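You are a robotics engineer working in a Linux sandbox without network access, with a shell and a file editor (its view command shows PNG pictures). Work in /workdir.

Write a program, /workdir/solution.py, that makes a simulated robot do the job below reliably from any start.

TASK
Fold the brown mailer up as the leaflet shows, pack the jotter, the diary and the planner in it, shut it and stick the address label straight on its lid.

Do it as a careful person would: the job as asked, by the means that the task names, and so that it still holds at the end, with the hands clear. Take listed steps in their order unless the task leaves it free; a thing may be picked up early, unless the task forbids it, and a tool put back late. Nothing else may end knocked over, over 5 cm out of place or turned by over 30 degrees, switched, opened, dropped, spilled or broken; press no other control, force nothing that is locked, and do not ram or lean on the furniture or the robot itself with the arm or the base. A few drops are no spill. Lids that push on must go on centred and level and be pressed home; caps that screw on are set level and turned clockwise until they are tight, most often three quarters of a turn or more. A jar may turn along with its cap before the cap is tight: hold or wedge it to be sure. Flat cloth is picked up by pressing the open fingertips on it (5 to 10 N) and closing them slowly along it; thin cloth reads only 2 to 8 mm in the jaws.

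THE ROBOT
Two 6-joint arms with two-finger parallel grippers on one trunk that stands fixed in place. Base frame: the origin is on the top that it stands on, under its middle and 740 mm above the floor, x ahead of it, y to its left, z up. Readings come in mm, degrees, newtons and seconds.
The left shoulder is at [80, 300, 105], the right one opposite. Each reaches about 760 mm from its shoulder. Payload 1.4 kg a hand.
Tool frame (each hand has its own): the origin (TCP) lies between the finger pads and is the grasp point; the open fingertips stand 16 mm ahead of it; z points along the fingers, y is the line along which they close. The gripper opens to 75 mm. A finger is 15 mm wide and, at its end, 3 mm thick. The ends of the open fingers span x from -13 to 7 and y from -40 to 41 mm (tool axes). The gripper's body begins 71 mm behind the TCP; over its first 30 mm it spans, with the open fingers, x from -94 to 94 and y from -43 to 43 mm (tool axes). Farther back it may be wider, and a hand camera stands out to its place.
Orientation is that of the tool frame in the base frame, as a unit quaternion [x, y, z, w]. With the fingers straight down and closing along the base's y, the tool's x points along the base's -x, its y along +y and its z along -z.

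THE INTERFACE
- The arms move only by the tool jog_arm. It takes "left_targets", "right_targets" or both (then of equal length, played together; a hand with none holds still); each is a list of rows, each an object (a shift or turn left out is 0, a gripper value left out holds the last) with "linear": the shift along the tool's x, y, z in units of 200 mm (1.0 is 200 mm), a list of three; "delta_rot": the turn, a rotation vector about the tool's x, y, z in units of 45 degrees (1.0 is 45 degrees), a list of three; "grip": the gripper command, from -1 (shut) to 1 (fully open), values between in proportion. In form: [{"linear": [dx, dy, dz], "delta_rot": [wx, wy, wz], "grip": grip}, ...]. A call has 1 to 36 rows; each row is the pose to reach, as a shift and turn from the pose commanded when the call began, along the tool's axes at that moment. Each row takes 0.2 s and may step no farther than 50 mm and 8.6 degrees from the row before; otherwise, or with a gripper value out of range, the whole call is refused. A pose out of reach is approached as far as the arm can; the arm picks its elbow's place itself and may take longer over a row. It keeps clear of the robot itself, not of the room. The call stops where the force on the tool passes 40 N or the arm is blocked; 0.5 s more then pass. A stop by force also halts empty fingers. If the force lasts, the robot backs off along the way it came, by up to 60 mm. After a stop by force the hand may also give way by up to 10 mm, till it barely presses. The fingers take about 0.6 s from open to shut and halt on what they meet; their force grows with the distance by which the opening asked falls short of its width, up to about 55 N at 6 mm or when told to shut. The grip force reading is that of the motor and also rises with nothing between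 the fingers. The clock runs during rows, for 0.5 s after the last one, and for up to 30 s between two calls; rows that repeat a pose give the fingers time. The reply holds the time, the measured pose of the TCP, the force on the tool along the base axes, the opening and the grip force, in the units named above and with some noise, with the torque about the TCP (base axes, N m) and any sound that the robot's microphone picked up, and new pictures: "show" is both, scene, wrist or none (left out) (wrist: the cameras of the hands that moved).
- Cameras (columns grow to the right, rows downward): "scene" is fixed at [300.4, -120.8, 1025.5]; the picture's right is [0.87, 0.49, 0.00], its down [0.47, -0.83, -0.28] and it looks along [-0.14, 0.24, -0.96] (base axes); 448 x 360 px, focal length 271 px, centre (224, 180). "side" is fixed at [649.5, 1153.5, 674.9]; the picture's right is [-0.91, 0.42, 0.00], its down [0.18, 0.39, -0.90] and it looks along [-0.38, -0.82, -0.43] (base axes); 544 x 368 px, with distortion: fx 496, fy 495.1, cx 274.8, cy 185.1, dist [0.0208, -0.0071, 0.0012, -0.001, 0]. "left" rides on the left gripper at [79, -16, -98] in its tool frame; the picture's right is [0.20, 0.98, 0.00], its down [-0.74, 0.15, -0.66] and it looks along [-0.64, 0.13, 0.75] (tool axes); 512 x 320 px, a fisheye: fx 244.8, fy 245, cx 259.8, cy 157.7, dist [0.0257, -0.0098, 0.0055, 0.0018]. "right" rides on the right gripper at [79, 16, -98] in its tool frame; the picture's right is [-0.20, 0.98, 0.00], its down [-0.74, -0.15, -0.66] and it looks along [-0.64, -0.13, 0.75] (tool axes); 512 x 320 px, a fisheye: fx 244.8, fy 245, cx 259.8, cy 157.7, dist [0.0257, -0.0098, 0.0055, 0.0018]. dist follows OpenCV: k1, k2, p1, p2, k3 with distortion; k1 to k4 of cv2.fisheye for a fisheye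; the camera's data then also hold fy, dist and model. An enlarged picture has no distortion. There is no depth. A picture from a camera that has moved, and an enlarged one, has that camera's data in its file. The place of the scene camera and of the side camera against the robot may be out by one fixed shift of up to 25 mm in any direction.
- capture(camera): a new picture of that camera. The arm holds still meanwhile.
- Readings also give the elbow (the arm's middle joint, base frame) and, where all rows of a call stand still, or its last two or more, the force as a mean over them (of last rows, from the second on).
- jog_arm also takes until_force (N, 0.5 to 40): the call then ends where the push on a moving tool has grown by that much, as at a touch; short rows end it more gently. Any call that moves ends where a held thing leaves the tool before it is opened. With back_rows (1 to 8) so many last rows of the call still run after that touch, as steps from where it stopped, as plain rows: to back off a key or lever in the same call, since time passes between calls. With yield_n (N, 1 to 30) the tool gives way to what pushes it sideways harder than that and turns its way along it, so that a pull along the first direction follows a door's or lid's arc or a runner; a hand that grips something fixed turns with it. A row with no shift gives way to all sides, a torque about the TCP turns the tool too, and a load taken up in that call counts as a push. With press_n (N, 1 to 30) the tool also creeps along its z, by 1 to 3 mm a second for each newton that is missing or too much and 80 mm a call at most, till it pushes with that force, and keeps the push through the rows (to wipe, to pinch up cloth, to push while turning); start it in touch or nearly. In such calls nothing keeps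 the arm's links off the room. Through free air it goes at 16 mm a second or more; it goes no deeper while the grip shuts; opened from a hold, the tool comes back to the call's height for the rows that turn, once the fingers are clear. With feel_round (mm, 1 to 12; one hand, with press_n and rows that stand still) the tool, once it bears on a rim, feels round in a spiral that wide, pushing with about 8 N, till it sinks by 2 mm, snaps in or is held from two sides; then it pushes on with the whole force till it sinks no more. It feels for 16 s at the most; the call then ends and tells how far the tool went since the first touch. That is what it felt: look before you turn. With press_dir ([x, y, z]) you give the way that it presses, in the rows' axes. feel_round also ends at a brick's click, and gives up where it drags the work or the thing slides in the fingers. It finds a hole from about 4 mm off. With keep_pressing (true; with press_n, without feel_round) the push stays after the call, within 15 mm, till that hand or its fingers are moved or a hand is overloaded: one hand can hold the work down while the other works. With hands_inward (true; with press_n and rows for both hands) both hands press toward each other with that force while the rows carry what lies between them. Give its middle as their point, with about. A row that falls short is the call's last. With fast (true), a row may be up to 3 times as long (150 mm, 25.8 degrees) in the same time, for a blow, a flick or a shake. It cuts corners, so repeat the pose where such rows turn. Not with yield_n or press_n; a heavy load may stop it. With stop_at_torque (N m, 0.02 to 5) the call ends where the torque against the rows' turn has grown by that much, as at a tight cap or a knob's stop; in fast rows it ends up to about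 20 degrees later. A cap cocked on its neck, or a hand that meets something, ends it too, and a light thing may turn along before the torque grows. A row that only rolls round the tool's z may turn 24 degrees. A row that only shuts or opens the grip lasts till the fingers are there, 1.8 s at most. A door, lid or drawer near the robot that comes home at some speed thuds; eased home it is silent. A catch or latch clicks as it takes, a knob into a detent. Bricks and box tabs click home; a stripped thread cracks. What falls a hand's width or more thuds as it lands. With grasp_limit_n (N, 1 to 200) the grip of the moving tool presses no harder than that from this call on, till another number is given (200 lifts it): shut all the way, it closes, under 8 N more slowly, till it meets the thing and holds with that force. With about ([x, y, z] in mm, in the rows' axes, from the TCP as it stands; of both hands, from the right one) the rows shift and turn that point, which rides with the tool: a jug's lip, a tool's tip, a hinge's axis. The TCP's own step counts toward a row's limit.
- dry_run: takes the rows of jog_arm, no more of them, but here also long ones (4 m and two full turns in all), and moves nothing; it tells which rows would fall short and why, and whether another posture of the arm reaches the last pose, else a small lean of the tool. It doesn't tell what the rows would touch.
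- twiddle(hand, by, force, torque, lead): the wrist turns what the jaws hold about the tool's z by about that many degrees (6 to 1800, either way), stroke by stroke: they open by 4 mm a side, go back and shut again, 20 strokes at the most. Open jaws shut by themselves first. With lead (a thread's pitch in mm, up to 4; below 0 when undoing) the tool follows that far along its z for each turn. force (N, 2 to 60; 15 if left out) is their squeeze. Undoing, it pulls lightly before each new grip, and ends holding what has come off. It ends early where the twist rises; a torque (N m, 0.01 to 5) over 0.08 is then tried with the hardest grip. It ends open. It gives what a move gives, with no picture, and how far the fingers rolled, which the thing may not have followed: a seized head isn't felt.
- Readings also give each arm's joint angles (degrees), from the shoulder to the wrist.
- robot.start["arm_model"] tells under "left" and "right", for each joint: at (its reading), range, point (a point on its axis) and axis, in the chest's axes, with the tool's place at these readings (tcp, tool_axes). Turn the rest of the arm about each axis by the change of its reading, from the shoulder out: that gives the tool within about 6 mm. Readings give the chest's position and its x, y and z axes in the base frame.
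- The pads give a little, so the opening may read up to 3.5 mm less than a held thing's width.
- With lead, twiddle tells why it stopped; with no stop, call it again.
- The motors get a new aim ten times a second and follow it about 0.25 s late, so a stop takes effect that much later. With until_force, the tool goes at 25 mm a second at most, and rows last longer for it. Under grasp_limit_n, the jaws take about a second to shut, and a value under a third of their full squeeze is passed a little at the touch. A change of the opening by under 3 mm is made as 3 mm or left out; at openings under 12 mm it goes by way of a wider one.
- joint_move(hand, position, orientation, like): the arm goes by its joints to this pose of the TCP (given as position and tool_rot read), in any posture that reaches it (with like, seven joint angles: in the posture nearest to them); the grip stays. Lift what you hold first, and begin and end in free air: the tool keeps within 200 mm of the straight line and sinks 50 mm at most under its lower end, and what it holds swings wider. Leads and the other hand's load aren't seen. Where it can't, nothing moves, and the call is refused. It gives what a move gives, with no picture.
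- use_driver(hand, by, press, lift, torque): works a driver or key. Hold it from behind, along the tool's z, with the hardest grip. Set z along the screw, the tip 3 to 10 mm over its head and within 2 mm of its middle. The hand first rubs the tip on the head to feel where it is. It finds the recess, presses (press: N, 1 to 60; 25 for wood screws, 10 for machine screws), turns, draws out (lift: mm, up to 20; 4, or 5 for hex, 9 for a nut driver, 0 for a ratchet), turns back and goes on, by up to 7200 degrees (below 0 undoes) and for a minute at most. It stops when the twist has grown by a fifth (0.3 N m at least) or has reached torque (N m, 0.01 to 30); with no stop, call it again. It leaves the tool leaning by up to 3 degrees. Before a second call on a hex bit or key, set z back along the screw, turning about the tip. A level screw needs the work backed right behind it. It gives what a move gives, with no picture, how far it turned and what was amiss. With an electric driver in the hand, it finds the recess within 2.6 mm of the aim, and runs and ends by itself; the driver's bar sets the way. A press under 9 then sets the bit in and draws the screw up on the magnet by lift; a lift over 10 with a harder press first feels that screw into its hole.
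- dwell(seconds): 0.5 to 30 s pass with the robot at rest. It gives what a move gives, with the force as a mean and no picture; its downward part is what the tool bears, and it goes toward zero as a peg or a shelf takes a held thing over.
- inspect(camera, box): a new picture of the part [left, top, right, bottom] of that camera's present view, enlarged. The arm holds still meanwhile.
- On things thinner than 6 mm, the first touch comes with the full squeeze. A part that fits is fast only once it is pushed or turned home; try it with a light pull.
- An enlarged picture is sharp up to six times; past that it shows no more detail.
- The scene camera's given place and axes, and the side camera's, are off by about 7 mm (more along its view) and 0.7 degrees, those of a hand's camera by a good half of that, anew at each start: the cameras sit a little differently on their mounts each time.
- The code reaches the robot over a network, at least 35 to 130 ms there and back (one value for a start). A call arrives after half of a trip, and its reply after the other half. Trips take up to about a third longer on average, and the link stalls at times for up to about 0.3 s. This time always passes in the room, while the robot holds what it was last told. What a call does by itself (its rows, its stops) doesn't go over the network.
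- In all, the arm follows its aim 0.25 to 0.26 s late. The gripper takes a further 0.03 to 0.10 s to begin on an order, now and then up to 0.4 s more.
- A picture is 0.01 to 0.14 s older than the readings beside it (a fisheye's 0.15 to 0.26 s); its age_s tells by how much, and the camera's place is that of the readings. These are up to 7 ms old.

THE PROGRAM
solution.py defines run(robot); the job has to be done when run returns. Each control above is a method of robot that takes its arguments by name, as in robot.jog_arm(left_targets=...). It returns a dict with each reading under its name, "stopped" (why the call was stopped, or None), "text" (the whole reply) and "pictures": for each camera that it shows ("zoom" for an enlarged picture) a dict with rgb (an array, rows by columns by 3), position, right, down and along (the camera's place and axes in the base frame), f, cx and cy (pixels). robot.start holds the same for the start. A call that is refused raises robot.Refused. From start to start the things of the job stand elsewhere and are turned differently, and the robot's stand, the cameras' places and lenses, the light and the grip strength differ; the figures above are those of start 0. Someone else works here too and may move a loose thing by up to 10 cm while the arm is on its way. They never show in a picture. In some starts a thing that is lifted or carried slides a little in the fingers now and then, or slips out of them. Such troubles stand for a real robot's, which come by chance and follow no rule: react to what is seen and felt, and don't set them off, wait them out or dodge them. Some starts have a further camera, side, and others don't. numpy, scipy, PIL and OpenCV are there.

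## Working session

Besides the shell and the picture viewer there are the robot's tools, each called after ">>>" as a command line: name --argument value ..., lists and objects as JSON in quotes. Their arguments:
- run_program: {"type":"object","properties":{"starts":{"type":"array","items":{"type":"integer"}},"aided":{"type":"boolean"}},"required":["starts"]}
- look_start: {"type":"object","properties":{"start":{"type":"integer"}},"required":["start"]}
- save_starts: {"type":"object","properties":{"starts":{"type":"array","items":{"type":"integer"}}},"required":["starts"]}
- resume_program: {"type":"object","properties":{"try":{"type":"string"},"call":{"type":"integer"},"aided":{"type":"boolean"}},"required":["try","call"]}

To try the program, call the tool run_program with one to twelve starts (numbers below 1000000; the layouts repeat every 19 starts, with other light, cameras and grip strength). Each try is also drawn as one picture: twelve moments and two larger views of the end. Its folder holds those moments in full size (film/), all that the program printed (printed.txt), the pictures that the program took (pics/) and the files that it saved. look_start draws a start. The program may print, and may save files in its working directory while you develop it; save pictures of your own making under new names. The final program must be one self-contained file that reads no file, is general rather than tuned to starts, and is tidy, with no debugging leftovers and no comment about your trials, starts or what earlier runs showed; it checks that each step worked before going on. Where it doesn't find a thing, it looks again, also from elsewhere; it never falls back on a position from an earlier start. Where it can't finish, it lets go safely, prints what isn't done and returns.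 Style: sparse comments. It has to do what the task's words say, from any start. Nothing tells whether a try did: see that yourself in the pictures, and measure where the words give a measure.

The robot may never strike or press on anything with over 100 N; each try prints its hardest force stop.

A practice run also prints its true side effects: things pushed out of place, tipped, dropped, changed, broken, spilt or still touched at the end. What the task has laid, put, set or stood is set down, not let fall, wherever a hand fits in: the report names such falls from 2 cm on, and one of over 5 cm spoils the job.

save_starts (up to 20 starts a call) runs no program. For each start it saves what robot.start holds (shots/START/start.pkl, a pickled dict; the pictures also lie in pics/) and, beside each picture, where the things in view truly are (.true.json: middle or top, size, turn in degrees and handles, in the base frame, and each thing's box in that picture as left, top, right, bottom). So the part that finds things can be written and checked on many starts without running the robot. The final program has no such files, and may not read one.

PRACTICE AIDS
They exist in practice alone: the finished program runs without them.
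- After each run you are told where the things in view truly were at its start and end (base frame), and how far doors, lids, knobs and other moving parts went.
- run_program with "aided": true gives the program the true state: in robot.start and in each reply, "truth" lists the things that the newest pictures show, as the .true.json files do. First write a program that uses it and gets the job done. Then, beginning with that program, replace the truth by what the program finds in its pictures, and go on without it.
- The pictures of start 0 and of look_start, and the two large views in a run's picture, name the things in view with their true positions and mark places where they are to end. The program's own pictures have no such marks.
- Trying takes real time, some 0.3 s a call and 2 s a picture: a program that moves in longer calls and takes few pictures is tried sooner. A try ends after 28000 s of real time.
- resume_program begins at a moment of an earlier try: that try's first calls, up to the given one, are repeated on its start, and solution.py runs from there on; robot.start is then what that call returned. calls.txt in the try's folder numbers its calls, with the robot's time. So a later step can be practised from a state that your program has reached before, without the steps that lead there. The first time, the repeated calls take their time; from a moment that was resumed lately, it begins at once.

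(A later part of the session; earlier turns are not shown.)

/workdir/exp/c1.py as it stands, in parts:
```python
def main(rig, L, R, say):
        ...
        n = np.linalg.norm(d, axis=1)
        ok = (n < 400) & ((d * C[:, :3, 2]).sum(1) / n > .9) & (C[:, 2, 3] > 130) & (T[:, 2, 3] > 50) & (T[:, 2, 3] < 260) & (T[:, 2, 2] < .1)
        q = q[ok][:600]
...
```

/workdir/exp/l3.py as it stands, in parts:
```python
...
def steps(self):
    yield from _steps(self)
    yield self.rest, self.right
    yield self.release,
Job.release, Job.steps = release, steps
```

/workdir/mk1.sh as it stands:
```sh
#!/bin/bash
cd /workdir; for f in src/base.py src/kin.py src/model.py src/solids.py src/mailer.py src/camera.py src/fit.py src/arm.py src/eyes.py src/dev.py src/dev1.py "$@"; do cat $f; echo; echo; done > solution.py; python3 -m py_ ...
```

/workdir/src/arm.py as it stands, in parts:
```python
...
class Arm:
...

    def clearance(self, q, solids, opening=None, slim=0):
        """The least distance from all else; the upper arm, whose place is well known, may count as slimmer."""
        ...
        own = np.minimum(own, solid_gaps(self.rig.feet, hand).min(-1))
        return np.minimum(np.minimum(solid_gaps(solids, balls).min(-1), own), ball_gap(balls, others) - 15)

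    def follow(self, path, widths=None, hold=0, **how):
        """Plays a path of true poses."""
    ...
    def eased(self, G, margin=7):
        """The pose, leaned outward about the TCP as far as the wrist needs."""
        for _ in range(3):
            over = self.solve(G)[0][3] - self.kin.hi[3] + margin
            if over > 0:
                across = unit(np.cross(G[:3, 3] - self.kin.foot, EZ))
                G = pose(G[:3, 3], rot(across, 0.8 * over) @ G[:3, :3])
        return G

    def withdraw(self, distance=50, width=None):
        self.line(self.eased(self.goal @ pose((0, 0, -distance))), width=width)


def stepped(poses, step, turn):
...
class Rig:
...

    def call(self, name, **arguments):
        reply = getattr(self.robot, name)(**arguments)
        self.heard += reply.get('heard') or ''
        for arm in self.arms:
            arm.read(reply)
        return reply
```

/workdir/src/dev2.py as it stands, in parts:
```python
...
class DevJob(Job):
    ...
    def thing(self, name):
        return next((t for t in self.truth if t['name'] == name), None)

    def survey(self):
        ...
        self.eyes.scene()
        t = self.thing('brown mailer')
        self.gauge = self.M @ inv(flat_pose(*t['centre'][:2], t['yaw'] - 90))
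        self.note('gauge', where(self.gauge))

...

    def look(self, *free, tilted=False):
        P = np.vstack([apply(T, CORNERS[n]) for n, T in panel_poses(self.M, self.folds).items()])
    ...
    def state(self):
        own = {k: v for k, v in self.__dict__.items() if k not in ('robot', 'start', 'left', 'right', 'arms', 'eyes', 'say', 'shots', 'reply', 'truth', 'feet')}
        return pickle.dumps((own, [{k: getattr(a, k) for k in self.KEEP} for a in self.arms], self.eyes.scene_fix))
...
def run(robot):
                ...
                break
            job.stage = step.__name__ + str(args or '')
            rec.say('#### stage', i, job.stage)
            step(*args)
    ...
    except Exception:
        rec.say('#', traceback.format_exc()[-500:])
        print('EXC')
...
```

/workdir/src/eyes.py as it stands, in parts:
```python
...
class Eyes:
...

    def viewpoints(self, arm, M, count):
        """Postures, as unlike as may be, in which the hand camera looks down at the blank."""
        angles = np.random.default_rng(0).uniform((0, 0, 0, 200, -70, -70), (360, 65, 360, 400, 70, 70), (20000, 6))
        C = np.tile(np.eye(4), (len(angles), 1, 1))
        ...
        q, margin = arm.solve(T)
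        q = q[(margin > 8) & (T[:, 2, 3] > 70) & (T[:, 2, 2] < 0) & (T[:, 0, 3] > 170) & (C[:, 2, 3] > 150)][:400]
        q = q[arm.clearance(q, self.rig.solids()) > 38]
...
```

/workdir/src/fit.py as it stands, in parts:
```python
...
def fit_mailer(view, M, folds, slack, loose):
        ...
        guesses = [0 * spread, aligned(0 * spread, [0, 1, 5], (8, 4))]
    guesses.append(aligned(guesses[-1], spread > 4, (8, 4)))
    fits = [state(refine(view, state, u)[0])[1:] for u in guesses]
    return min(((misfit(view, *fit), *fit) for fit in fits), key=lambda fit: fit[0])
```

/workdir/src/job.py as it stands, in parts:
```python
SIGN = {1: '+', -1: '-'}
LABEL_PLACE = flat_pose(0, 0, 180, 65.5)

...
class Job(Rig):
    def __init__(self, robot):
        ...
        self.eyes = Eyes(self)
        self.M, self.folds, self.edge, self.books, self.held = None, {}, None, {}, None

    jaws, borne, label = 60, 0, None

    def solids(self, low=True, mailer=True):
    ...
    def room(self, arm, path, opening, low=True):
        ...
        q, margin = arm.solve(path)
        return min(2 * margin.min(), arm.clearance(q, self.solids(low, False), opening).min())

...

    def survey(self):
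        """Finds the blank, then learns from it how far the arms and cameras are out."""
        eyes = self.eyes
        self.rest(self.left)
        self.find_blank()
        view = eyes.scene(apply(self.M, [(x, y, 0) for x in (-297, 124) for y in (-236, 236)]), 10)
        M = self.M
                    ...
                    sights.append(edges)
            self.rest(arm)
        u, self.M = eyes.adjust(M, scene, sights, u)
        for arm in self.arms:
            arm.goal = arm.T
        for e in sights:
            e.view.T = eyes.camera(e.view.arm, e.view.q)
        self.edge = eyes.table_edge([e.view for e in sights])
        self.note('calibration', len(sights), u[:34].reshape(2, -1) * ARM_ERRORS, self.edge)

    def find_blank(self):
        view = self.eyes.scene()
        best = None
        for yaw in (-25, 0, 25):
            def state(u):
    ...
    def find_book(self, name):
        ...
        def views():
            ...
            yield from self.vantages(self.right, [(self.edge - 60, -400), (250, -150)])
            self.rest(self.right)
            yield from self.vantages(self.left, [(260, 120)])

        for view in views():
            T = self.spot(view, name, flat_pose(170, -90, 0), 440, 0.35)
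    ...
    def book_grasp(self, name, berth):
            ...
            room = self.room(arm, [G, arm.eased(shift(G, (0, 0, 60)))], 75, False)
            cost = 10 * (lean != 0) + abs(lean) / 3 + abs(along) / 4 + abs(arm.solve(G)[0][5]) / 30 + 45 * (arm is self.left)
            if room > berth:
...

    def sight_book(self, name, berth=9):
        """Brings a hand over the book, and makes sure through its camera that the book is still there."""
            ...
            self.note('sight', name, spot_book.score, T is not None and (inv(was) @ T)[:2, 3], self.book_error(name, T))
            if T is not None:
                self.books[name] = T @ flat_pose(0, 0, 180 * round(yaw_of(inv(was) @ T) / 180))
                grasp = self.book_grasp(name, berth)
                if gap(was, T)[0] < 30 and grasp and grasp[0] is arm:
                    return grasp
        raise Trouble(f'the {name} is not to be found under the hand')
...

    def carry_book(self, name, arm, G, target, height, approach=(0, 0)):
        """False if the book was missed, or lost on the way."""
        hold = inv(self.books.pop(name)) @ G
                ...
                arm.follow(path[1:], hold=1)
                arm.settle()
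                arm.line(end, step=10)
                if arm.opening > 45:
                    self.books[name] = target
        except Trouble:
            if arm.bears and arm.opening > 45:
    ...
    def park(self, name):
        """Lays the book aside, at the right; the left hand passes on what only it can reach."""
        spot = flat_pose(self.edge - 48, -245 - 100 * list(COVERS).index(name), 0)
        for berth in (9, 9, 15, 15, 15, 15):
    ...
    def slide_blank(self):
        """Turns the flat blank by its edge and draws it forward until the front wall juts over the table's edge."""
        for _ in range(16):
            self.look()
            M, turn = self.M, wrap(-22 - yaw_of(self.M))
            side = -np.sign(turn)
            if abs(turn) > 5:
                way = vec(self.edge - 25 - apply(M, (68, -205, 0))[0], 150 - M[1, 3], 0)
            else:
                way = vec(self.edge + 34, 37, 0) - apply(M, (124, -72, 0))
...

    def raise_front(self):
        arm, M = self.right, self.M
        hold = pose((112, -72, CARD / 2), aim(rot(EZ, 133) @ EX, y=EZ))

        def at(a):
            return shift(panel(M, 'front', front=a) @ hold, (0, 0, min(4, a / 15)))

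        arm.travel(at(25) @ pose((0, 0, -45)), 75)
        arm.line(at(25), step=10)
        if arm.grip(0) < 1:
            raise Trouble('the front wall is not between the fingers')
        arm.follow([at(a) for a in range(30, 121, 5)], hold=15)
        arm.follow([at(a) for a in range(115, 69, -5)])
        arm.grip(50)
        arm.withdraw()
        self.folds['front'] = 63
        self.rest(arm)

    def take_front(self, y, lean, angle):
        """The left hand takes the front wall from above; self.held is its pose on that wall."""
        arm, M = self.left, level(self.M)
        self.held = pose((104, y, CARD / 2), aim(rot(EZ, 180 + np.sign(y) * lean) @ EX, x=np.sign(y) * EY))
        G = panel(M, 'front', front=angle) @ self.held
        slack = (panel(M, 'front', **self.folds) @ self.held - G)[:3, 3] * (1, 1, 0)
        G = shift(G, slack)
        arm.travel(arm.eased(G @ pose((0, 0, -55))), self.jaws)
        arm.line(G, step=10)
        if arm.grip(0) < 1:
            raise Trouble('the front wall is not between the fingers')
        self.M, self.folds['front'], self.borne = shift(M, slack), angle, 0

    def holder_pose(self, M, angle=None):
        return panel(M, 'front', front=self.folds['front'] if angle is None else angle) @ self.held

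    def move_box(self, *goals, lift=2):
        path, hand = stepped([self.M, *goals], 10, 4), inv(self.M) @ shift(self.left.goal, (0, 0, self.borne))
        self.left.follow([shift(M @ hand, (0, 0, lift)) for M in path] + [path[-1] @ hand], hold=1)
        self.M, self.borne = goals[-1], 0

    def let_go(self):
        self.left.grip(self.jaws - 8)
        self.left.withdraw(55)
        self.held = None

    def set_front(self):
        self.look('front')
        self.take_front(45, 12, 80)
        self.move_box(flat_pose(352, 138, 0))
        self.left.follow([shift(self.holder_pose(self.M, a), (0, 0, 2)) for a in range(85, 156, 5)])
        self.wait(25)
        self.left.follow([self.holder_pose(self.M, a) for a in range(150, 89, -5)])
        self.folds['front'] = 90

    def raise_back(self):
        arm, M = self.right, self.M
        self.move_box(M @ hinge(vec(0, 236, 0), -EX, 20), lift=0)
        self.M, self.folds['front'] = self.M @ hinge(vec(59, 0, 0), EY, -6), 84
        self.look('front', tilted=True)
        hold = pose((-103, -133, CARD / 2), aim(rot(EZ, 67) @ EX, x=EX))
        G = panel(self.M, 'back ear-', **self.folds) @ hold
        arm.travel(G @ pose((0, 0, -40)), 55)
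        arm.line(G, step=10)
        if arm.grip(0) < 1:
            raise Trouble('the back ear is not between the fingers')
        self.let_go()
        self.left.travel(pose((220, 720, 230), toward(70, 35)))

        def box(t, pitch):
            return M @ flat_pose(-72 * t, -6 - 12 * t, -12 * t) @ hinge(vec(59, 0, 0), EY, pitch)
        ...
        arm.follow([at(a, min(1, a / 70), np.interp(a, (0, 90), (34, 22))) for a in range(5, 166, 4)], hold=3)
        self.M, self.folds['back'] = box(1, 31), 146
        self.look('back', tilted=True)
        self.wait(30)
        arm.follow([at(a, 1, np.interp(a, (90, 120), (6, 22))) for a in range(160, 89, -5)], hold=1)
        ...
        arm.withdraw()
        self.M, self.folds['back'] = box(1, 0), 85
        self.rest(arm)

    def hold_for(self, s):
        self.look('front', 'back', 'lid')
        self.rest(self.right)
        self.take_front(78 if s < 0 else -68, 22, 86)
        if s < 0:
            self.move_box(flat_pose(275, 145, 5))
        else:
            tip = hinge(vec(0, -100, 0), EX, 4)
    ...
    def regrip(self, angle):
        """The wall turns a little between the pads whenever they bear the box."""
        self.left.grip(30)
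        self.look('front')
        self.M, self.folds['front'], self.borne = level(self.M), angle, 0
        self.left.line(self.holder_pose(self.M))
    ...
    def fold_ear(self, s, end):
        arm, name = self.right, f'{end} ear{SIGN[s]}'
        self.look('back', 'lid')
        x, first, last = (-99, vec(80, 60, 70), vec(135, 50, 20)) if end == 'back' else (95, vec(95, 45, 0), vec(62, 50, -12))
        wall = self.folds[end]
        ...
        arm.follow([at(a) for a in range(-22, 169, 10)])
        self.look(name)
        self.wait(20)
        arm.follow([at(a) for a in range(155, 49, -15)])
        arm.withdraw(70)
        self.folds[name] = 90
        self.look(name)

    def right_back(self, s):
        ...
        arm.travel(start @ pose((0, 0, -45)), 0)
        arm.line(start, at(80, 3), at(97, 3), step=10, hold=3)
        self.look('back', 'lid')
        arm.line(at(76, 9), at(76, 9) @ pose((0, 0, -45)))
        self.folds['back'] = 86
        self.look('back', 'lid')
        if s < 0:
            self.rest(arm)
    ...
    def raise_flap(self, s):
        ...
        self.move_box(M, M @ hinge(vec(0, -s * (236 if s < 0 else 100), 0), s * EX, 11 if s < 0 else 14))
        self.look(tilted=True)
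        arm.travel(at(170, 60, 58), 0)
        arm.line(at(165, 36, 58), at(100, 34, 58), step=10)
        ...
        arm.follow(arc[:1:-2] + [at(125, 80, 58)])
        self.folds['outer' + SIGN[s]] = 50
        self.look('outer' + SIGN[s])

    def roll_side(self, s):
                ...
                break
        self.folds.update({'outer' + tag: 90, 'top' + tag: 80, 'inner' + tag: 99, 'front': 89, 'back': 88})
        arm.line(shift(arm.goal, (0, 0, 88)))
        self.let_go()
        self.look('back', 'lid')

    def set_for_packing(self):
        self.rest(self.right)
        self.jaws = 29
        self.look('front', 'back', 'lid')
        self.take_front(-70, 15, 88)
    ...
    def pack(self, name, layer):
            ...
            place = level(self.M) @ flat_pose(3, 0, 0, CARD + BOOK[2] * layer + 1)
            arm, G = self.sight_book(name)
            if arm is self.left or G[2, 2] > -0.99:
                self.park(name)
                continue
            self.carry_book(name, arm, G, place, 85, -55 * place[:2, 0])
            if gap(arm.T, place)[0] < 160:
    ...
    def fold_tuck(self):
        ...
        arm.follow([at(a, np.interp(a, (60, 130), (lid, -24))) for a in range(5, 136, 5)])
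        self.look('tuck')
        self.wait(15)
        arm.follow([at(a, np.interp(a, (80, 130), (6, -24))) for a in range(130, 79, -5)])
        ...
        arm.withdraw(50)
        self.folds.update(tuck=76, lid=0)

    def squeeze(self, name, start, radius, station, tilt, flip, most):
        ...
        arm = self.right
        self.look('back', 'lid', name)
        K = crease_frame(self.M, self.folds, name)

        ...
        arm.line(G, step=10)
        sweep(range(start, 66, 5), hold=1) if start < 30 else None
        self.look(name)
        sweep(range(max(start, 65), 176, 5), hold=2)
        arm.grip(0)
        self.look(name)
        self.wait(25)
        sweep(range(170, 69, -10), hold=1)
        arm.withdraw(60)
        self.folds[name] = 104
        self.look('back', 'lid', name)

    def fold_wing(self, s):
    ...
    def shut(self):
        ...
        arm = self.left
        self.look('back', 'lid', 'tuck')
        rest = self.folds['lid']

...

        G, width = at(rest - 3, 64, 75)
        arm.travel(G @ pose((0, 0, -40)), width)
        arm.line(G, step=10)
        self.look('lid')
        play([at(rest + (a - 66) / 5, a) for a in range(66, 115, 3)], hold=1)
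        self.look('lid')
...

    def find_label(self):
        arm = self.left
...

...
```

View /workdir/v/a.png

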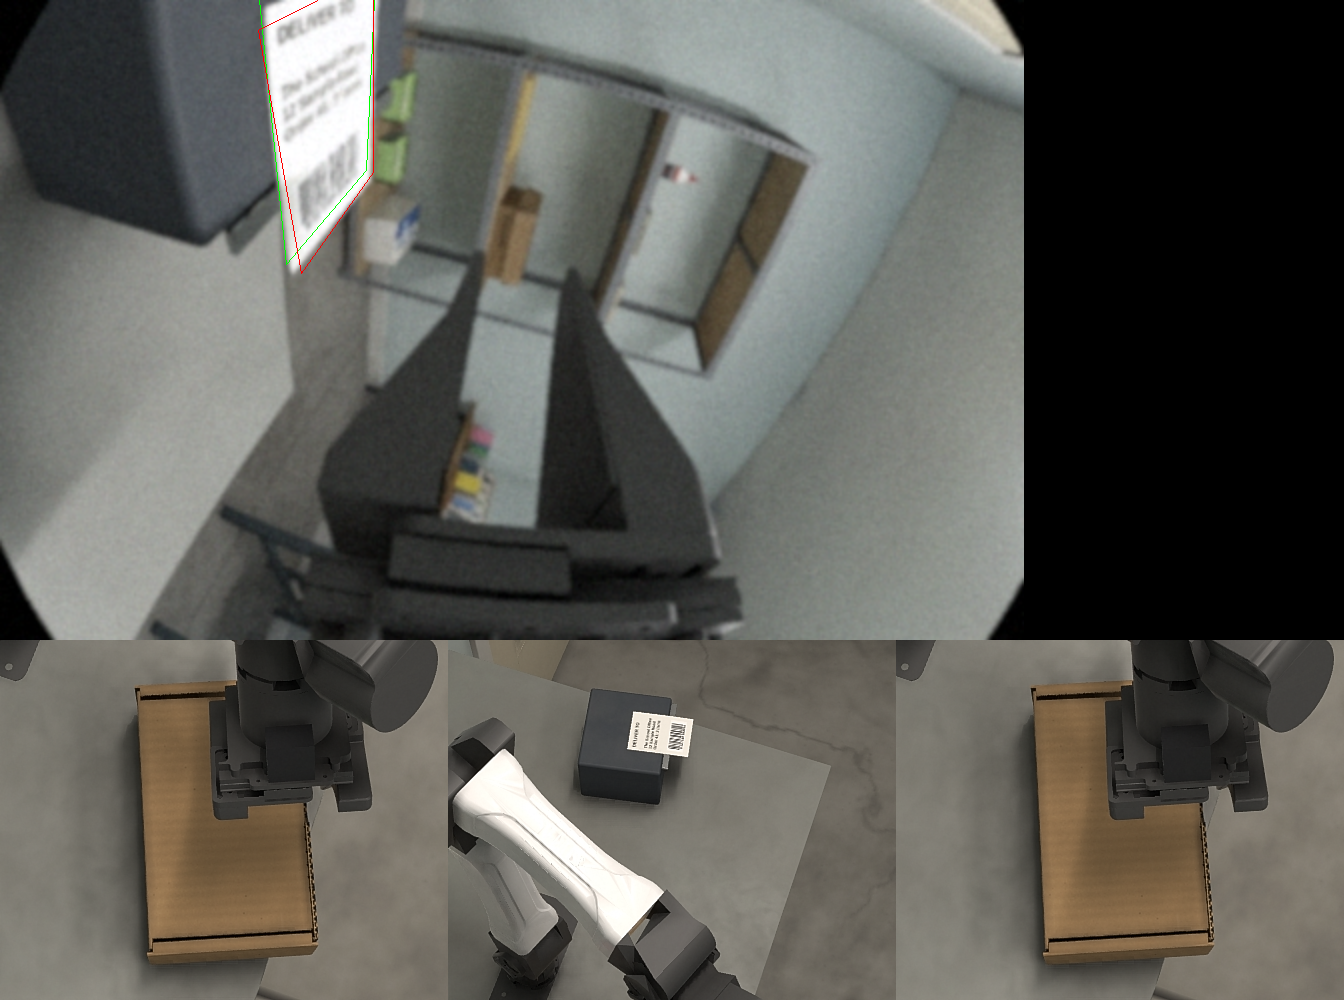

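```bash
cd /workdir && cp -r src src_ctx10 && python3 - <<'E'
def sub(f,a,b,n=1):
    s=open(f).read(); assert s.count(a)>=1,(f,a); assert n!=1 or s.count(a)==1,(f,a,s.count(a)); open(f,'w').write(s.replace(a,b))
def cut(f,a,b,new):
    s=open(f).read(); i=s.index(a); k=s.index(b,i) if b else len(s); open(f,'w').write(s[:i]+new+s[k:])
A,J,F,Y='src/arm.py','src/job.py','src/fit.py','src/eyes.py'
cut(A,'    def clearance(','    def follow(','''    def clearance(self, q, solids, opening=None, slim=0, alone=False):
        """The least distance from all else; the upper arm, whose place is well known, may count as slimmer."""
        balls, others = self.balls(q, opening), self.rig.columns[self.other.side]
        balls[..., -16:-10, 3] -= slim
        others = others if alone else np.vstack([self.other.balls(), others])
        hand = moved(self.kin.forward(q), hand_balls(self.side, self.opening if opening is None else opening))
        joints, t = self.kin.skeleton(q)[..., :2, None, :], np.linspace(0, 0.6, 6)[:, None]
        upper = joints[..., 0, :, :] * (1 - t) + joints[..., 1, :, :] * t
        own = ball_gap(hand, np.concatenate([upper, np.where(t, 43, 50) + 0 * upper[..., :1]], -1))
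        own = np.minimum(own, solid_gaps(self.rig.feet, hand).min(-1) - 2)
        return np.minimum(np.minimum(solid_gaps(solids + self.rig.feet, balls[..., :-6, :]).min(-1), own), ball_gap(balls, others) - 15)

'''.replace("solid_gaps(solids + self.rig.feet, balls[..., :-6, :])","solid_gaps(solids, balls)").replace("        own = np.minimum(own, solid_gaps(self.rig.feet, hand).min(-1) - 2)\n","        own = np.minimum(own, solid_gaps(self.rig.feet, np.concatenate([hand, balls[..., :-16, :]], -2)).min(-1))\n"))
cut(A,'    def call(self, name',None,'''    def call(self, name, **arguments):
        try:
            reply = getattr(self.robot, name)(**arguments)
        except self.robot.Refused as refusal:
            reply = {**self.robot.dwell(seconds=0.5), 'stopped': str(refusal)}
        self.heard += reply.get('heard') or ''
        for arm in self.arms:
            arm.read(reply)
        return reply
''')
sub(F,"    guesses.append(aligned(guesses[-1], spread > 4, (8, 4)))\n","    guesses += [aligned(guesses[-1] + turn * axes[6:7].sum(0), spread > 4, (8, 4)) for turn in (0, -1.5, 1.5)[:3 if spread[6:].max(initial=0) > 4 else 1]]\n")
sub(J,"LABEL_PLACE =","LOCKED = {'outer': 90, 'top': 81, 'inner': 98, 'front ear': 90, 'back ear': 90}\nLABEL_PLACE =")
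sub(J,'''        self.M, self.folds, self.edge, self.books, self.held = None, {}, None, {}, None

    jaws, borne, label = 60, 0, None
''','''        self.M, self.folds, self.creases = None, {}, set()
        self.edge, self.books, self.label, self.pinch = None, {}, None, None
        self.hold, self.held, self.jaws, self.borne = None, None, 60, 0
''')
sub(J,"arm.clearance(q, self.solids(low, False), opening).min())","arm.clearance(q, self.solids(low, False), opening, alone=not low).min())")
sub(J,'''    def survey(self):
''','''    def picture(self, border):
        view = self.eyes.scene(np.vstack([apply(T, CORNERS[name]) for name, T in panel_poses(self.M, self.folds).items()]), border)
        if self.jaws < 40:
            view.card = cv2.morphologyEx(np.clip(np.linalg.norm(view.tint, axis=2) / 0.09 - 1, 0, 1), cv2.MORPH_CLOSE, np.ones((9, 9)))
        return view

    def look(self, *free, far=False, tilted=False):
        """Finds the mailer anew, from farther and with the arms out of the way if need be. The creases named may have turned far."""
        loose = {**dict.fromkeys(free, 12), **dict.fromkeys(sorted(self.creases - set(free)), 3)}
        loose, fits = {name: spread for name, spread in loose.items() if name in self.creases}, []
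        for wide in (far, True, True):
            slack = ((60, 60) if wide else (15, 15)) + ((6, 4, 5) if tilted else (0, 0, 0)) + (15 if wide else 6,)
            fits.append(fit_mailer(self.picture(130 if wide else 25), self.M if tilted else level(self.M), self.folds, slack, loose))
            if fits[-1][0] < 0.2:
                break
            for arm in self.arms if wide else ():
                if not arm.bears:
                    self.rest(arm)
        self.miss, M, folds = min(fits, key=lambda fit: fit[0])
        if self.miss > 0.35:
            raise Trouble('the mailer does not look as it should')
        self.M, self.folds = M, folds

    def in_place(self):
        """Whether the mailer still lies where it was seen."""
        view = self.picture(40)
        miss, (less, M, _) = misfit(view, self.M, self.folds), fit_mailer(view, self.M, self.folds, (15, 15, 0, 0, 0, 6), {})
        self.note('in place', miss * 100, less * 100, gap(M, self.M)[0])
        return miss < 0.4 and (miss < less + 0.05 or gap(M, self.M)[0] < 9)

    def approach(self, arm, place, width):
        """Takes the hand to place(), and follows if the mailer is moved meanwhile."""
        for _ in range(4):
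            arm.travel(arm.eased(place()), width)
            if self.in_place():
                return
            self.rest(arm)
            self.look(far=True)
        raise Trouble('the mailer does not stay in place')

    def survey(self):
''')
sub(J,'''        eyes = self.eyes
        self.rest(self.left)
        self.find_blank()
        view''','''        for _ in range(3):
            self.rest(self.left)
            self.find_blank()
            if self.calibrate():
                return
        raise Trouble('the blank is not to be seen')

    def calibrate(self):
        """False if the blank was not seen well, or was moved meanwhile."""
        eyes = self.eyes
        view''')
sub(J,'''        u, self.M = eyes.adjust(M, scene, sights, u)
''','''        M, before = self.M, refine(view, lambda u: (view.T, M @ flat_pose(*u * 9), {}), np.zeros(3))[0] * 9
        view = self.picture(10)
        _, after, _ = fit_mailer(view, M, {}, (15, 15, 0, 0, 0, 6), {})
        self.note('moved', gap(after, M @ flat_pose(*before)), misfit(view, after, {}) * 100)
        if max(gap(after, M @ flat_pose(*before))) > 2.5 or misfit(view, after, {}) > 0.2 or len(sights) < 8:
            return False
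        u, self.M = eyes.adjust(M, scene, sights, u)
''')
sub(J,"u[:34].reshape(2, -1) * ARM_ERRORS, self.edge)\n","self.edge)\n        return True\n")
sub(J,"cost = 10 * (lean != 0)","cost = 25 * (lean != 0)")
sub(J,"-245 - 100 * list","-226 - 96 * list")
sub(J,"def carry_book(self, name, arm, G, target, height, approach=(0, 0)):\n        \"\"\"False if the book was missed, or lost on the way.\"\"\"","def carry_book(self, name, arm, G, target, height, approach=(0, 0), ready=lambda: True):\n        \"\"\"False if the book was missed, lost on the way, or brought back.\"\"\"")
sub(J,'''                arm.settle()
                arm.line(end, step=10)
''','''                arm.settle()
                if not ready():
                    raise Trouble('the place has moved')
                arm.line(end, step=10)
''')
sub(J,"        for _ in range(16):\n            self.look()\n","        for _ in range(20):\n            self.look(far=True)\n")
cut(J,'    def raise_front(','    def holder_pose(','''    def raise_front(self):
        arm, hold = self.right, pose((112, -72, CARD / 2), aim(rot(EZ, 133) @ EX, y=EZ))

        def at(a):
            return shift(panel(self.M, 'front', front=a) @ hold, (0, 0, min(4, a / 15)))

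        for _ in range(3):
            self.slide_blank()
            first = max(25, round(self.folds.get('front', 0)))
            arm.travel(at(first) @ pose((0, 0, -45)), 75)
            if self.in_place():
                arm.line(at(first), step=10)
                if arm.grip(0) > 1:
                    arm.follow([at(a) for a in range(first + 5, 121, 5)], hold=15)
                    arm.follow([at(a) for a in range(115, 69, -5)])
                    self.folds['front'] = 63
                    self.creases |= {'front', 'front ear+', 'front ear-'}
                arm.grip(50)
                arm.withdraw()
            self.rest(arm)
            self.look('front')
            if self.folds.get('front', 0) > 45:
                return
        raise Trouble('the front wall does not stay up')

    def take_front(self, y, lean, angle):
        """The left hand takes the front wall from above; self.held is its pose on that wall."""
        arm, self.hold = self.left, (y, lean, angle)
        self.held = pose((104, y, CARD / 2), aim(rot(EZ, 180 + np.sign(y) * lean) @ EX, x=np.sign(y) * EY))

        def slack():
            return (self.holder_pose(self.M) - self.holder_pose(self.M, angle))[:3, 3] * (1, 1, 0)

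        def grasp():
            return shift(self.holder_pose(self.M, angle), slack())

        for _ in range(3):
            self.M = level(self.M)
            self.approach(arm, lambda: grasp() @ pose((0, 0, -55)), self.jaws)
            with suppress(Trouble):
                arm.line(grasp(), step=10)
                if 1 < arm.grip(0) < 8:
                    self.M, self.folds['front'], self.borne, arm.bears = shift(self.M, slack()), angle, 0, True
                    return
            self.let_go()
            self.rest(arm)
            self.look('front')
        raise Trouble('the front wall is not between the fingers')

''')
cut(J,'    def move_box(','    def raise_back(','''    def move_box(self, *goals, lift=2):
        """Moves the box by its front wall, and takes that again if it slips."""
        arm = self.left
        for _ in range(3):
            path, hand = stepped([self.M, *goals], 10, 4), inv(self.M) @ shift(arm.goal, (0, 0, self.borne))
            try:
                arm.follow([shift(M @ hand, (0, 0, lift)) for M in path] + [path[-1] @ hand], hold=1)
                self.M, self.borne = goals[-1], 0
                return
            except Trouble:
                if arm.opening > 1:
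                    raise
            self.M = level(arm.T @ inv(hand))
            self.let_go()
            self.look(far=True)
            self.take_front(*self.hold)
            goals = path[int(np.argmin([sum(gap(M, self.M)) for M in path])):]
        raise Trouble('the box keeps slipping')

    def let_go(self):
        self.left.bears = False
        self.left.grip(self.jaws - 8)
        self.left.withdraw(55)

    def set_front(self):
        self.take_front(45, 12, 80)
        self.move_box(flat_pose(352, 138, 0))
        self.left.follow([shift(self.holder_pose(self.M, a), (0, 0, 2)) for a in range(85, 156, 5)])
        self.wait(25)
        self.left.follow([self.holder_pose(self.M, a) for a in range(150, 89, -5)])
        self.folds.update({'front': 90, 'front ear+': -14, 'front ear-': -14})

''')
sub(J,"        self.look('front', tilted=True)\n","        self.look(tilted=True)\n")
sub(J,'''        self.M, self.folds['back'] = box(1, 31), 146
        self.look('back', tilted=True)
''','')
sub(J,'''        self.M, self.folds['back'] = box(1, 0), 85
        self.rest(arm)

    def hold_for(self, s):
        self.look('front', 'back', 'lid')
        self.rest(self.right)
        self.take_front(78 if s < 0 else -68, 22, 86)
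''','''        self.M = M @ flat_pose(-80, -13, -6)
        self.folds.update(front=87, back=85, lid=-6)
        self.creases |= {'back', 'lid', 'back ear-', 'back ear+'}
        self.rest(arm)
        self.look('back', 'lid', 'front')
        if min(self.folds['back'], self.folds['front']) < 70:
            raise Trouble('the front and back walls do not stay up')

    def hold_for(self, s):
        self.rest(self.right)
        self.take_front(*(78, 22, 86) if s < 0 else (-68, 22, 89))
''')
sub(J,'''        self.left.grip(30)
        self.look('front')
''','''        self.left.grip(30)
        self.look('front', 'outer-', 'outer+')
''')
sub(J,"        self.look(name)\n        self.wait(20)\n","        self.wait(20)\n")
sub(J,'''        self.folds[name] = 90
        self.look(name)
''','''        self.folds.update({name: 97, end: min(wall, 68) if end == 'back' and s < 0 else wall})
''')
sub(J,'''        arm.line(start, at(80, 3), at(97, 3), step=10, hold=3)
        self.look('back', 'lid')
        arm.line(at(76, 9), at(76, 9) @ pose((0, 0, -45)))
        self.folds['back'] = 86
        self.look('back', 'lid')
''','''        arm.line(start, at(80, 3), at(97, 3), step=10, hold=3)
        arm.line(at(76, 9), at(76, 9) @ pose((0, 0, -45)))
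        self.folds['back'] = max(86, self.folds['back'])
''')
sub(J,"        self.look(tilted=True)\n        arm.travel(at(170","        arm.travel(at(170")
sub(J,'''        self.folds['outer' + SIGN[s]] = 50
        self.look('outer' + SIGN[s])
''','''        self.folds['outer' + SIGN[s]] = 46
        self.creases.add('outer' + SIGN[s])
        self.look('outer' + SIGN[s])
        if self.folds['outer' + SIGN[s]] < 25:
            raise Trouble('the side flap does not stay up')
''')
sub(J,"        self.look('outer' + SIGN[s])\n        arm, M, tag","        self.look('back', 'lid')\n        arm, M, tag")
sub(J,'''        self.folds.update({'outer' + tag: 90, 'top' + tag: 80, 'inner' + tag: 99, 'front': 89, 'back': 88})
        arm.line(shift(arm.goal, (0, 0, 88)))
        self.let_go()
        self.look('back', 'lid')
''','''        self.folds.update({name + tag: angle for name, angle in LOCKED.items()}, front=89, back=88 if s < 0 else 90)
        self.creases -= {name + tag for name in LOCKED} | ({'front', 'back'} if s > 0 else set())
        arm.line(shift(arm.goal, (0, 0, 88)))
        self.let_go()
        self.rest(arm)
        self.look('lid')
''')
sub(J,'''        self.rest(self.right)
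        self.jaws = 29
        self.look('front', 'back', 'lid')
        self.take_front(-70, 15, 88)''','''        self.jaws = 29
        self.take_front(-70, 15, 89)''')
sub(J,"            self.look('back', 'lid')\n            place =","            self.look('lid')\n            place =")
sub(J,"self.sight_book(name)\n            if arm is","self.sight_book(name, 5)\n            if arm is")
sub(J,"def sight_book(self, name, berth=9)","def sight_book(self, name, berth)")
sub(J,"85, -55 * place[:2, 0])","85, -55 * place[:2, 0], self.in_place)")
sub(J,'''        self.look('front', 'back', 'lid')
        self.take_front(-70, 15, 88)
        self.move_box(flat_pose(275, 150, 152))
        self.bear_down()
        self.look('back', 'lid')
''','''        self.look()
        self.take_front(-70, 15, 89)
        self.move_box(flat_pose(275, 150, 152))
        self.bear_down()
        self.look('lid')
''')
sub(J,"        self.look('tuck')\n        self.wait(15)","        self.wait(15)")
sub(J,"        self.folds.update(tuck=76, lid=0)\n","        self.folds.update(tuck=76, lid=-3)\n        self.creases.add('tuck')\n")
sub(J,"        self.look('back', 'lid', name)\n        K =","        self.look('lid')\n        K =")
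sub(J,'''        sweep(range(start, 66, 5), hold=1) if start < 30 else None
        self.look(name)
        sweep(range(max(start, 65), 176, 5), hold=2)
        arm.grip(0)
        self.look(name)
''','''        sweep(range(start, 66, 5), hold=1)
        sweep(range(65, 176, 5), hold=2)
        arm.grip(0)
''')
sub(J,"        self.folds[name] = 104\n        self.look('back', 'lid', name)\n","        self.folds[name] = 104\n")
sub(J,'''            self.look('front', 'back', 'lid')
            self.take_front(1, 0, 88)''','''            self.look('lid', 'tuck')
            self.take_front(1, 0, 89)''')
sub(J,"        self.let_go()\n\n    def shut","        self.let_go()\n        self.rest(self.left)\n\n    def shut")
sub(J,'''        self.look('back', 'lid', 'tuck')
        rest''','''        self.look('lid')
        rest''')
cut(J,"        G, width = at(rest - 3, 64, 75)","    def find_label",'''        self.approach(arm, lambda: at(rest - 3, 64, 75)[0] @ pose((0, 0, -40)), 75)
        arm.line(at(rest - 3, 64, 75)[0], step=10)
        play([at(rest + (a - 66) / 5, a) for a in range(66, 115, 3)], hold=1)
        play(map(at, [*range(12, 69, 3), *range(68, 79, 2)]))
        play([at(a, width=46) for a in range(80, 97, 2)], hold=3)
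        self.wait(20)
        arm.line(shift(arm.goal, (0, 0, 15)), step=3)
        arm.line(shift(arm.goal, (0, 0, 50)), step=8)
        self.folds.update(lid=91, tuck=88)
        self.creases.clear()
        self.rest(arm)
        self.look()
        self.note('lid', self.lid_angle())

    def lid_angle(self):
        """Seen through the right hand's camera, from low down."""
        arm = self.right
        G = next(self.eyes.viewpoints(arm, shift(self.M, (0, 0, 60)), 1, (66, 76)))
        arm.travel(G, 75)
        view = self.eyes.hand(arm)
        self.rest(arm)
        fits = [fit_mailer(view, self.M, {**self.folds, 'lid': lid}, (3, 3, 1.5, 0, 0, 1), {'lid': 12}) for lid in (91, 70)]
        return min(fits, key=lambda fit: fit[0])[2]['lid']

''')
sub(Y,"def viewpoints(self, arm, M, count):","def viewpoints(self, arm, M, count, slants=(0, 65)):")
sub(Y,"uniform((0, 0, 0, 200, -70, -70), (360, 65, 360, 400, 70, 70)","uniform((0, slants[0], 0, 200, -70, -70), (360, slants[1], 360, 400, 70, 70)")
sub(Y,"(C[:, 2, 3] > 150)","(C[:, 2, 3] > 130)")
sub(J,'''            if T is not None:
                self.label = T
                self.note('label',''','''            if T is not None:
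                self.label = T
                closer = spot_label(self.eyes.scene([T[:3, 3]], 90), T, 12, 6, [FEEDER], 0.5)
                self.label = T if closer is None else closer
                self.note('label',''')
cut(J,'    def pick_label(','    def dab(','''    def held_label(self):
        """The label's pose in the left hand's axes, or None if it is not there."""
        arm = self.left
        near = arm.T @ inv(label_pinch(*self.pinch))
        T = spot_label(self.eyes.scene([near[:3, 3]], 90), near, 14, 12, [], 0.25)
        self.note('held label', spot_label.score, T is not None and where(inv(near) @ T))
        return None if T is None else inv(arm.T) @ T

    def pick_label(self):
        arm = self.left
        for _ in range(4):
            self.pinch = self.label_grasp()
            G = self.label @ label_pinch(*self.pinch)
            arm.travel(shift(G, (0, 0, 70)), 24)
            T = spot_label(self.eyes.hand(arm), self.label, 30, 12, [FEEDER], 0.4)
            self.note('label close', spot_label.score, T is not None and where(inv(self.label) @ T))
            if T is not None and gap(self.label, T)[0] < 14:
                arm.travel(shift(G @ pose((0, 0, -35)), (0, 0, 12)))
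                arm.line(G @ pose((0, 0, -30)), G, step=8)
                arm.settle()
                arm.grip(0)
                arm.line(shift(G, (0, 0, 20)), step=3)
                arm.line(shift(G, 20 * self.label[:3, 0] + (0, 0, 70)), step=5)
                return
            self.rest(arm)
            self.find_label()
        raise Trouble('the label is not to be found under the hand')

''')
cut(J,'    def lay_label(','        ways = [tip_at(apply(L','''    def lay_label(self):
        """The right fingertips hold the label down while the left finger slides out from under it."""
        arm, other, (az, dip) = self.left, self.right, self.pinch
        self.look()
        self.approach(arm, lambda: level(self.M) @ LABEL_PLACE @ label_pinch(az, dip, 45), None)
        arm.settle()
        held = self.held_label()
        if held is None:
            raise Trouble('the label is not in the fingers')
        L = level(self.M) @ LABEL_PLACE
        ahead = L[:3, :3] @ rot(EZ, az) @ EX
        G = shift(L @ level(inv(label_pinch(az, dip) @ held)) @ label_pinch(az, 28, 9), 7 * ahead)
        arm.line(shift(G, (0, 0, 30)))
        arm.settle()
        arm.line(G, step=4)
''')
sub(J,'''        self.rest(arm)
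        self.look()

    def steps''','''        self.rest(arm)
        self.look()
        L = level(self.M) @ LABEL_PLACE
        T = spot_label(self.picture(10), L, 40, 30, [], 0.25)
        self.note('stuck', spot_label.score, T is not None and where(inv(L) @ T))

    def steps''')
sub(J,"        yield self.slide_blank,\n","        yield self.rest, self.right\n")
D='src/dev2.py'
cut(D,'    def look(self','    KEEP','''    def look(self, *free, **kw):
        before = self.M, dict(self.folds)
        super().look(*free, **kw)
        if not hasattr(self, 'truth') or not self.thing('brown mailer'):
            return self.note('look', self.robot.n + OFFSET + 1, 'is', where(self.M), self.miss * 100)
        M, folds, names = true_state(self.truth, inv(self.gauge) @ self.M, self.folds)
        M, view = self.gauge @ M, self.last_view
        off = {k: self.folds.get(k, 0) - folds[k] for k in names if k in self.creases and 'ear' not in k and abs(self.folds.get(k, 0) - folds[k]) > 4}
        self.note('look', self.robot.n + OFFSET + 1, 'was', where(before[0]), 'is', where(M), brief(folds, names), f'| m{self.miss * 100:.0f} err', where(inv(M) @ self.M), brief(off))
        self.shots.append(dict(n=self.robot.n + OFFSET + 1, stage=self.stage, T=view.T, clear=np.packbits(view.clear > .5), grey=self.eyes.grey['scene'], before=before, M=M, folds=dict(folds), names=names, free=free, tilted=kw.get('tilted'), got=(self.M, dict(self.folds))))

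    def picture(self, border):
        self.last_view = super().picture(border)
        return self.last_view

''')
sub(D,"'say', 'shots',","'say', 'last_view', 'shots',")
sub(D,"rec.say('#### stage', i, job.stage)","rec.say('#### stage', i, job.stage, time.strftime('%H:%M:%S'))")
sub(D,"job.stage = step.__name__ + str(args or '')","job.stage = step.__name__ + str([a for a in args if not isinstance(a, Arm)] or '')")
sub(D,'''        self.eyes.scene()
        t = self.thing('brown mailer')
        self.gauge =''','''        t = self.thing('brown mailer')
        if t:
            self.gauge =''')
sub(D,"        return next((t for t in self.truth if","        return next((t for t in getattr(self, 'truth', ()) if")
sub(D,"        rec.say('#', traceback.format_exc()[-500:])","        rec.say('#', traceback.format_exc()[-500:], time.strftime('%H:%M:%S'))")
E
python3 mk.py && python3 -m pyflakes solution.py 2>/dev/null | head; grep -n "def clearance" -A12 src/arm.py | tail -5; cat src/match.py | grep -n "def spot_label" -A3
```

```text
51-        own = ball_gap(hand, np.concatenate([upper, np.where(t, 43, 50) + 0 * upper[..., :1]], -1))
52-        own = np.minimum(own, solid_gaps(self.rig.feet, np.concatenate([hand, balls[..., :-16, :]], -2)).min(-1))
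53-        return np.minimum(np.minimum(solid_gaps(solids, balls).min(-1), own), ball_gap(balls, others) - 15)
54-
55-    def follow(self, path, widths=None, hold=0, **how):
64:def spot_label(view, near, reach, turn, outer, contrast):
65-    """The white label, on its feeder or on whatever else is darker."""
66-    T = near
67-    for reach, yaws, step in ((reach, range(-turn, turn + 1, 6), 4), (8, range(-6, 7), 1)):
```

```bash
cd /workdir && cat > ed.py <<'E'
def sub(f,a,b,n=1):
    s=open(f).read(); assert s.count(a)>=1,(f,a); assert n!=1 or s.count(a)==1,(f,a,s.count(a)); open(f,'w').write(s.replace(a,b))
def cut(f,a,b,new):
    s=open(f).read(); i=s.index(a); k=s.index(b,i) if b else len(s); open(f,'w').write(s[:i]+new+s[k:])
A,J,F,Y,D,X='src/arm.py','src/job.py','src/fit.py','src/eyes.py','src/dev2.py','src/match.py'
E
python3 - <<'E'
exec(open('ed.py').read())
sub(J,"LABEL_PLACE @ label_pinch(az, dip, 45), None)","LABEL_PLACE @ label_pinch(az, 28, 45), None)")
sub(J,'''        if self.jaws < 40:
            view.card = cv2.morphologyEx(np.clip(np.linalg.norm(view.tint, axis=2) / 0.09 - 1, 0, 1), cv2.MORPH_CLOSE, np.ones((9, 9)))
''','''        if self.filled:
            view.card = np.clip(np.linalg.norm(view.tint, axis=2) / 0.09 - 1, 0, 1)
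            cv2.drawContours(view.card, cv2.findContours(np.uint8(view.card > 0.6), cv2.RETR_EXTERNAL, cv2.CHAIN_APPROX_SIMPLE)[0], -1, 1, -1)
''')
sub(J,"self.M, self.folds, self.creases = None, {}, set()","self.M, self.folds, self.creases, self.filled = None, {}, set(), False")
sub(J,"        self.jaws = 29\n","        self.jaws, self.filled = 29, True\n")
E
python3 mk.py; python3 - <<'E'
exec(open('/workdir/devlib.py').read()); exec(open('/workdir/lookset.py').read())
# offline smoke test of look / in_place / lid viewpoint
S=lookset('074_start15')
j=job_at('074_start15',27); j.creases={'lid'}; j.filled=True; j.note=print
for n in (310,503):
    s=[s for s in S if s['n']==n][0]; j.M,j.folds=s['before']; j.eyes.scene=lambda *a: view_of(s)
    Job.look(j,'lid'); print(j.miss,where(inv(s['M'])@j.M), j.in_place())
j.right.q=j.right.solve(pose((500,-270,190),toward(4,35)))[0]; j.left.q=j.left.solve(pose((470,540,190),toward(30,35)))[0]
G=next(j.eyes.viewpoints(j.right,shift(j.M,(0,0,60)),1,(66,76))); print(G[:3,3],j.right.solve(G),(G@j.eyes.cameras[j.right])[:3,2:].T)
E
```

```text
in place 5.3147936 5.3324146 0.011866255941427435
0.053147938 (1,-1,-0) -0 t0,0 True
in place 5.599911 5.637691 0.060345823147593076
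0.05599911 (-2,-1,-0) -0 t0,0 True
[180.7 100.5 108.8] (array([ 78.4,  26.7,  73.8,  70.8, 117.4,  78.8]), np.float64(17.16821749390465)) [[  0.9  -0.2  -0.4]
 [ 65.  118.9 157.7]]
```

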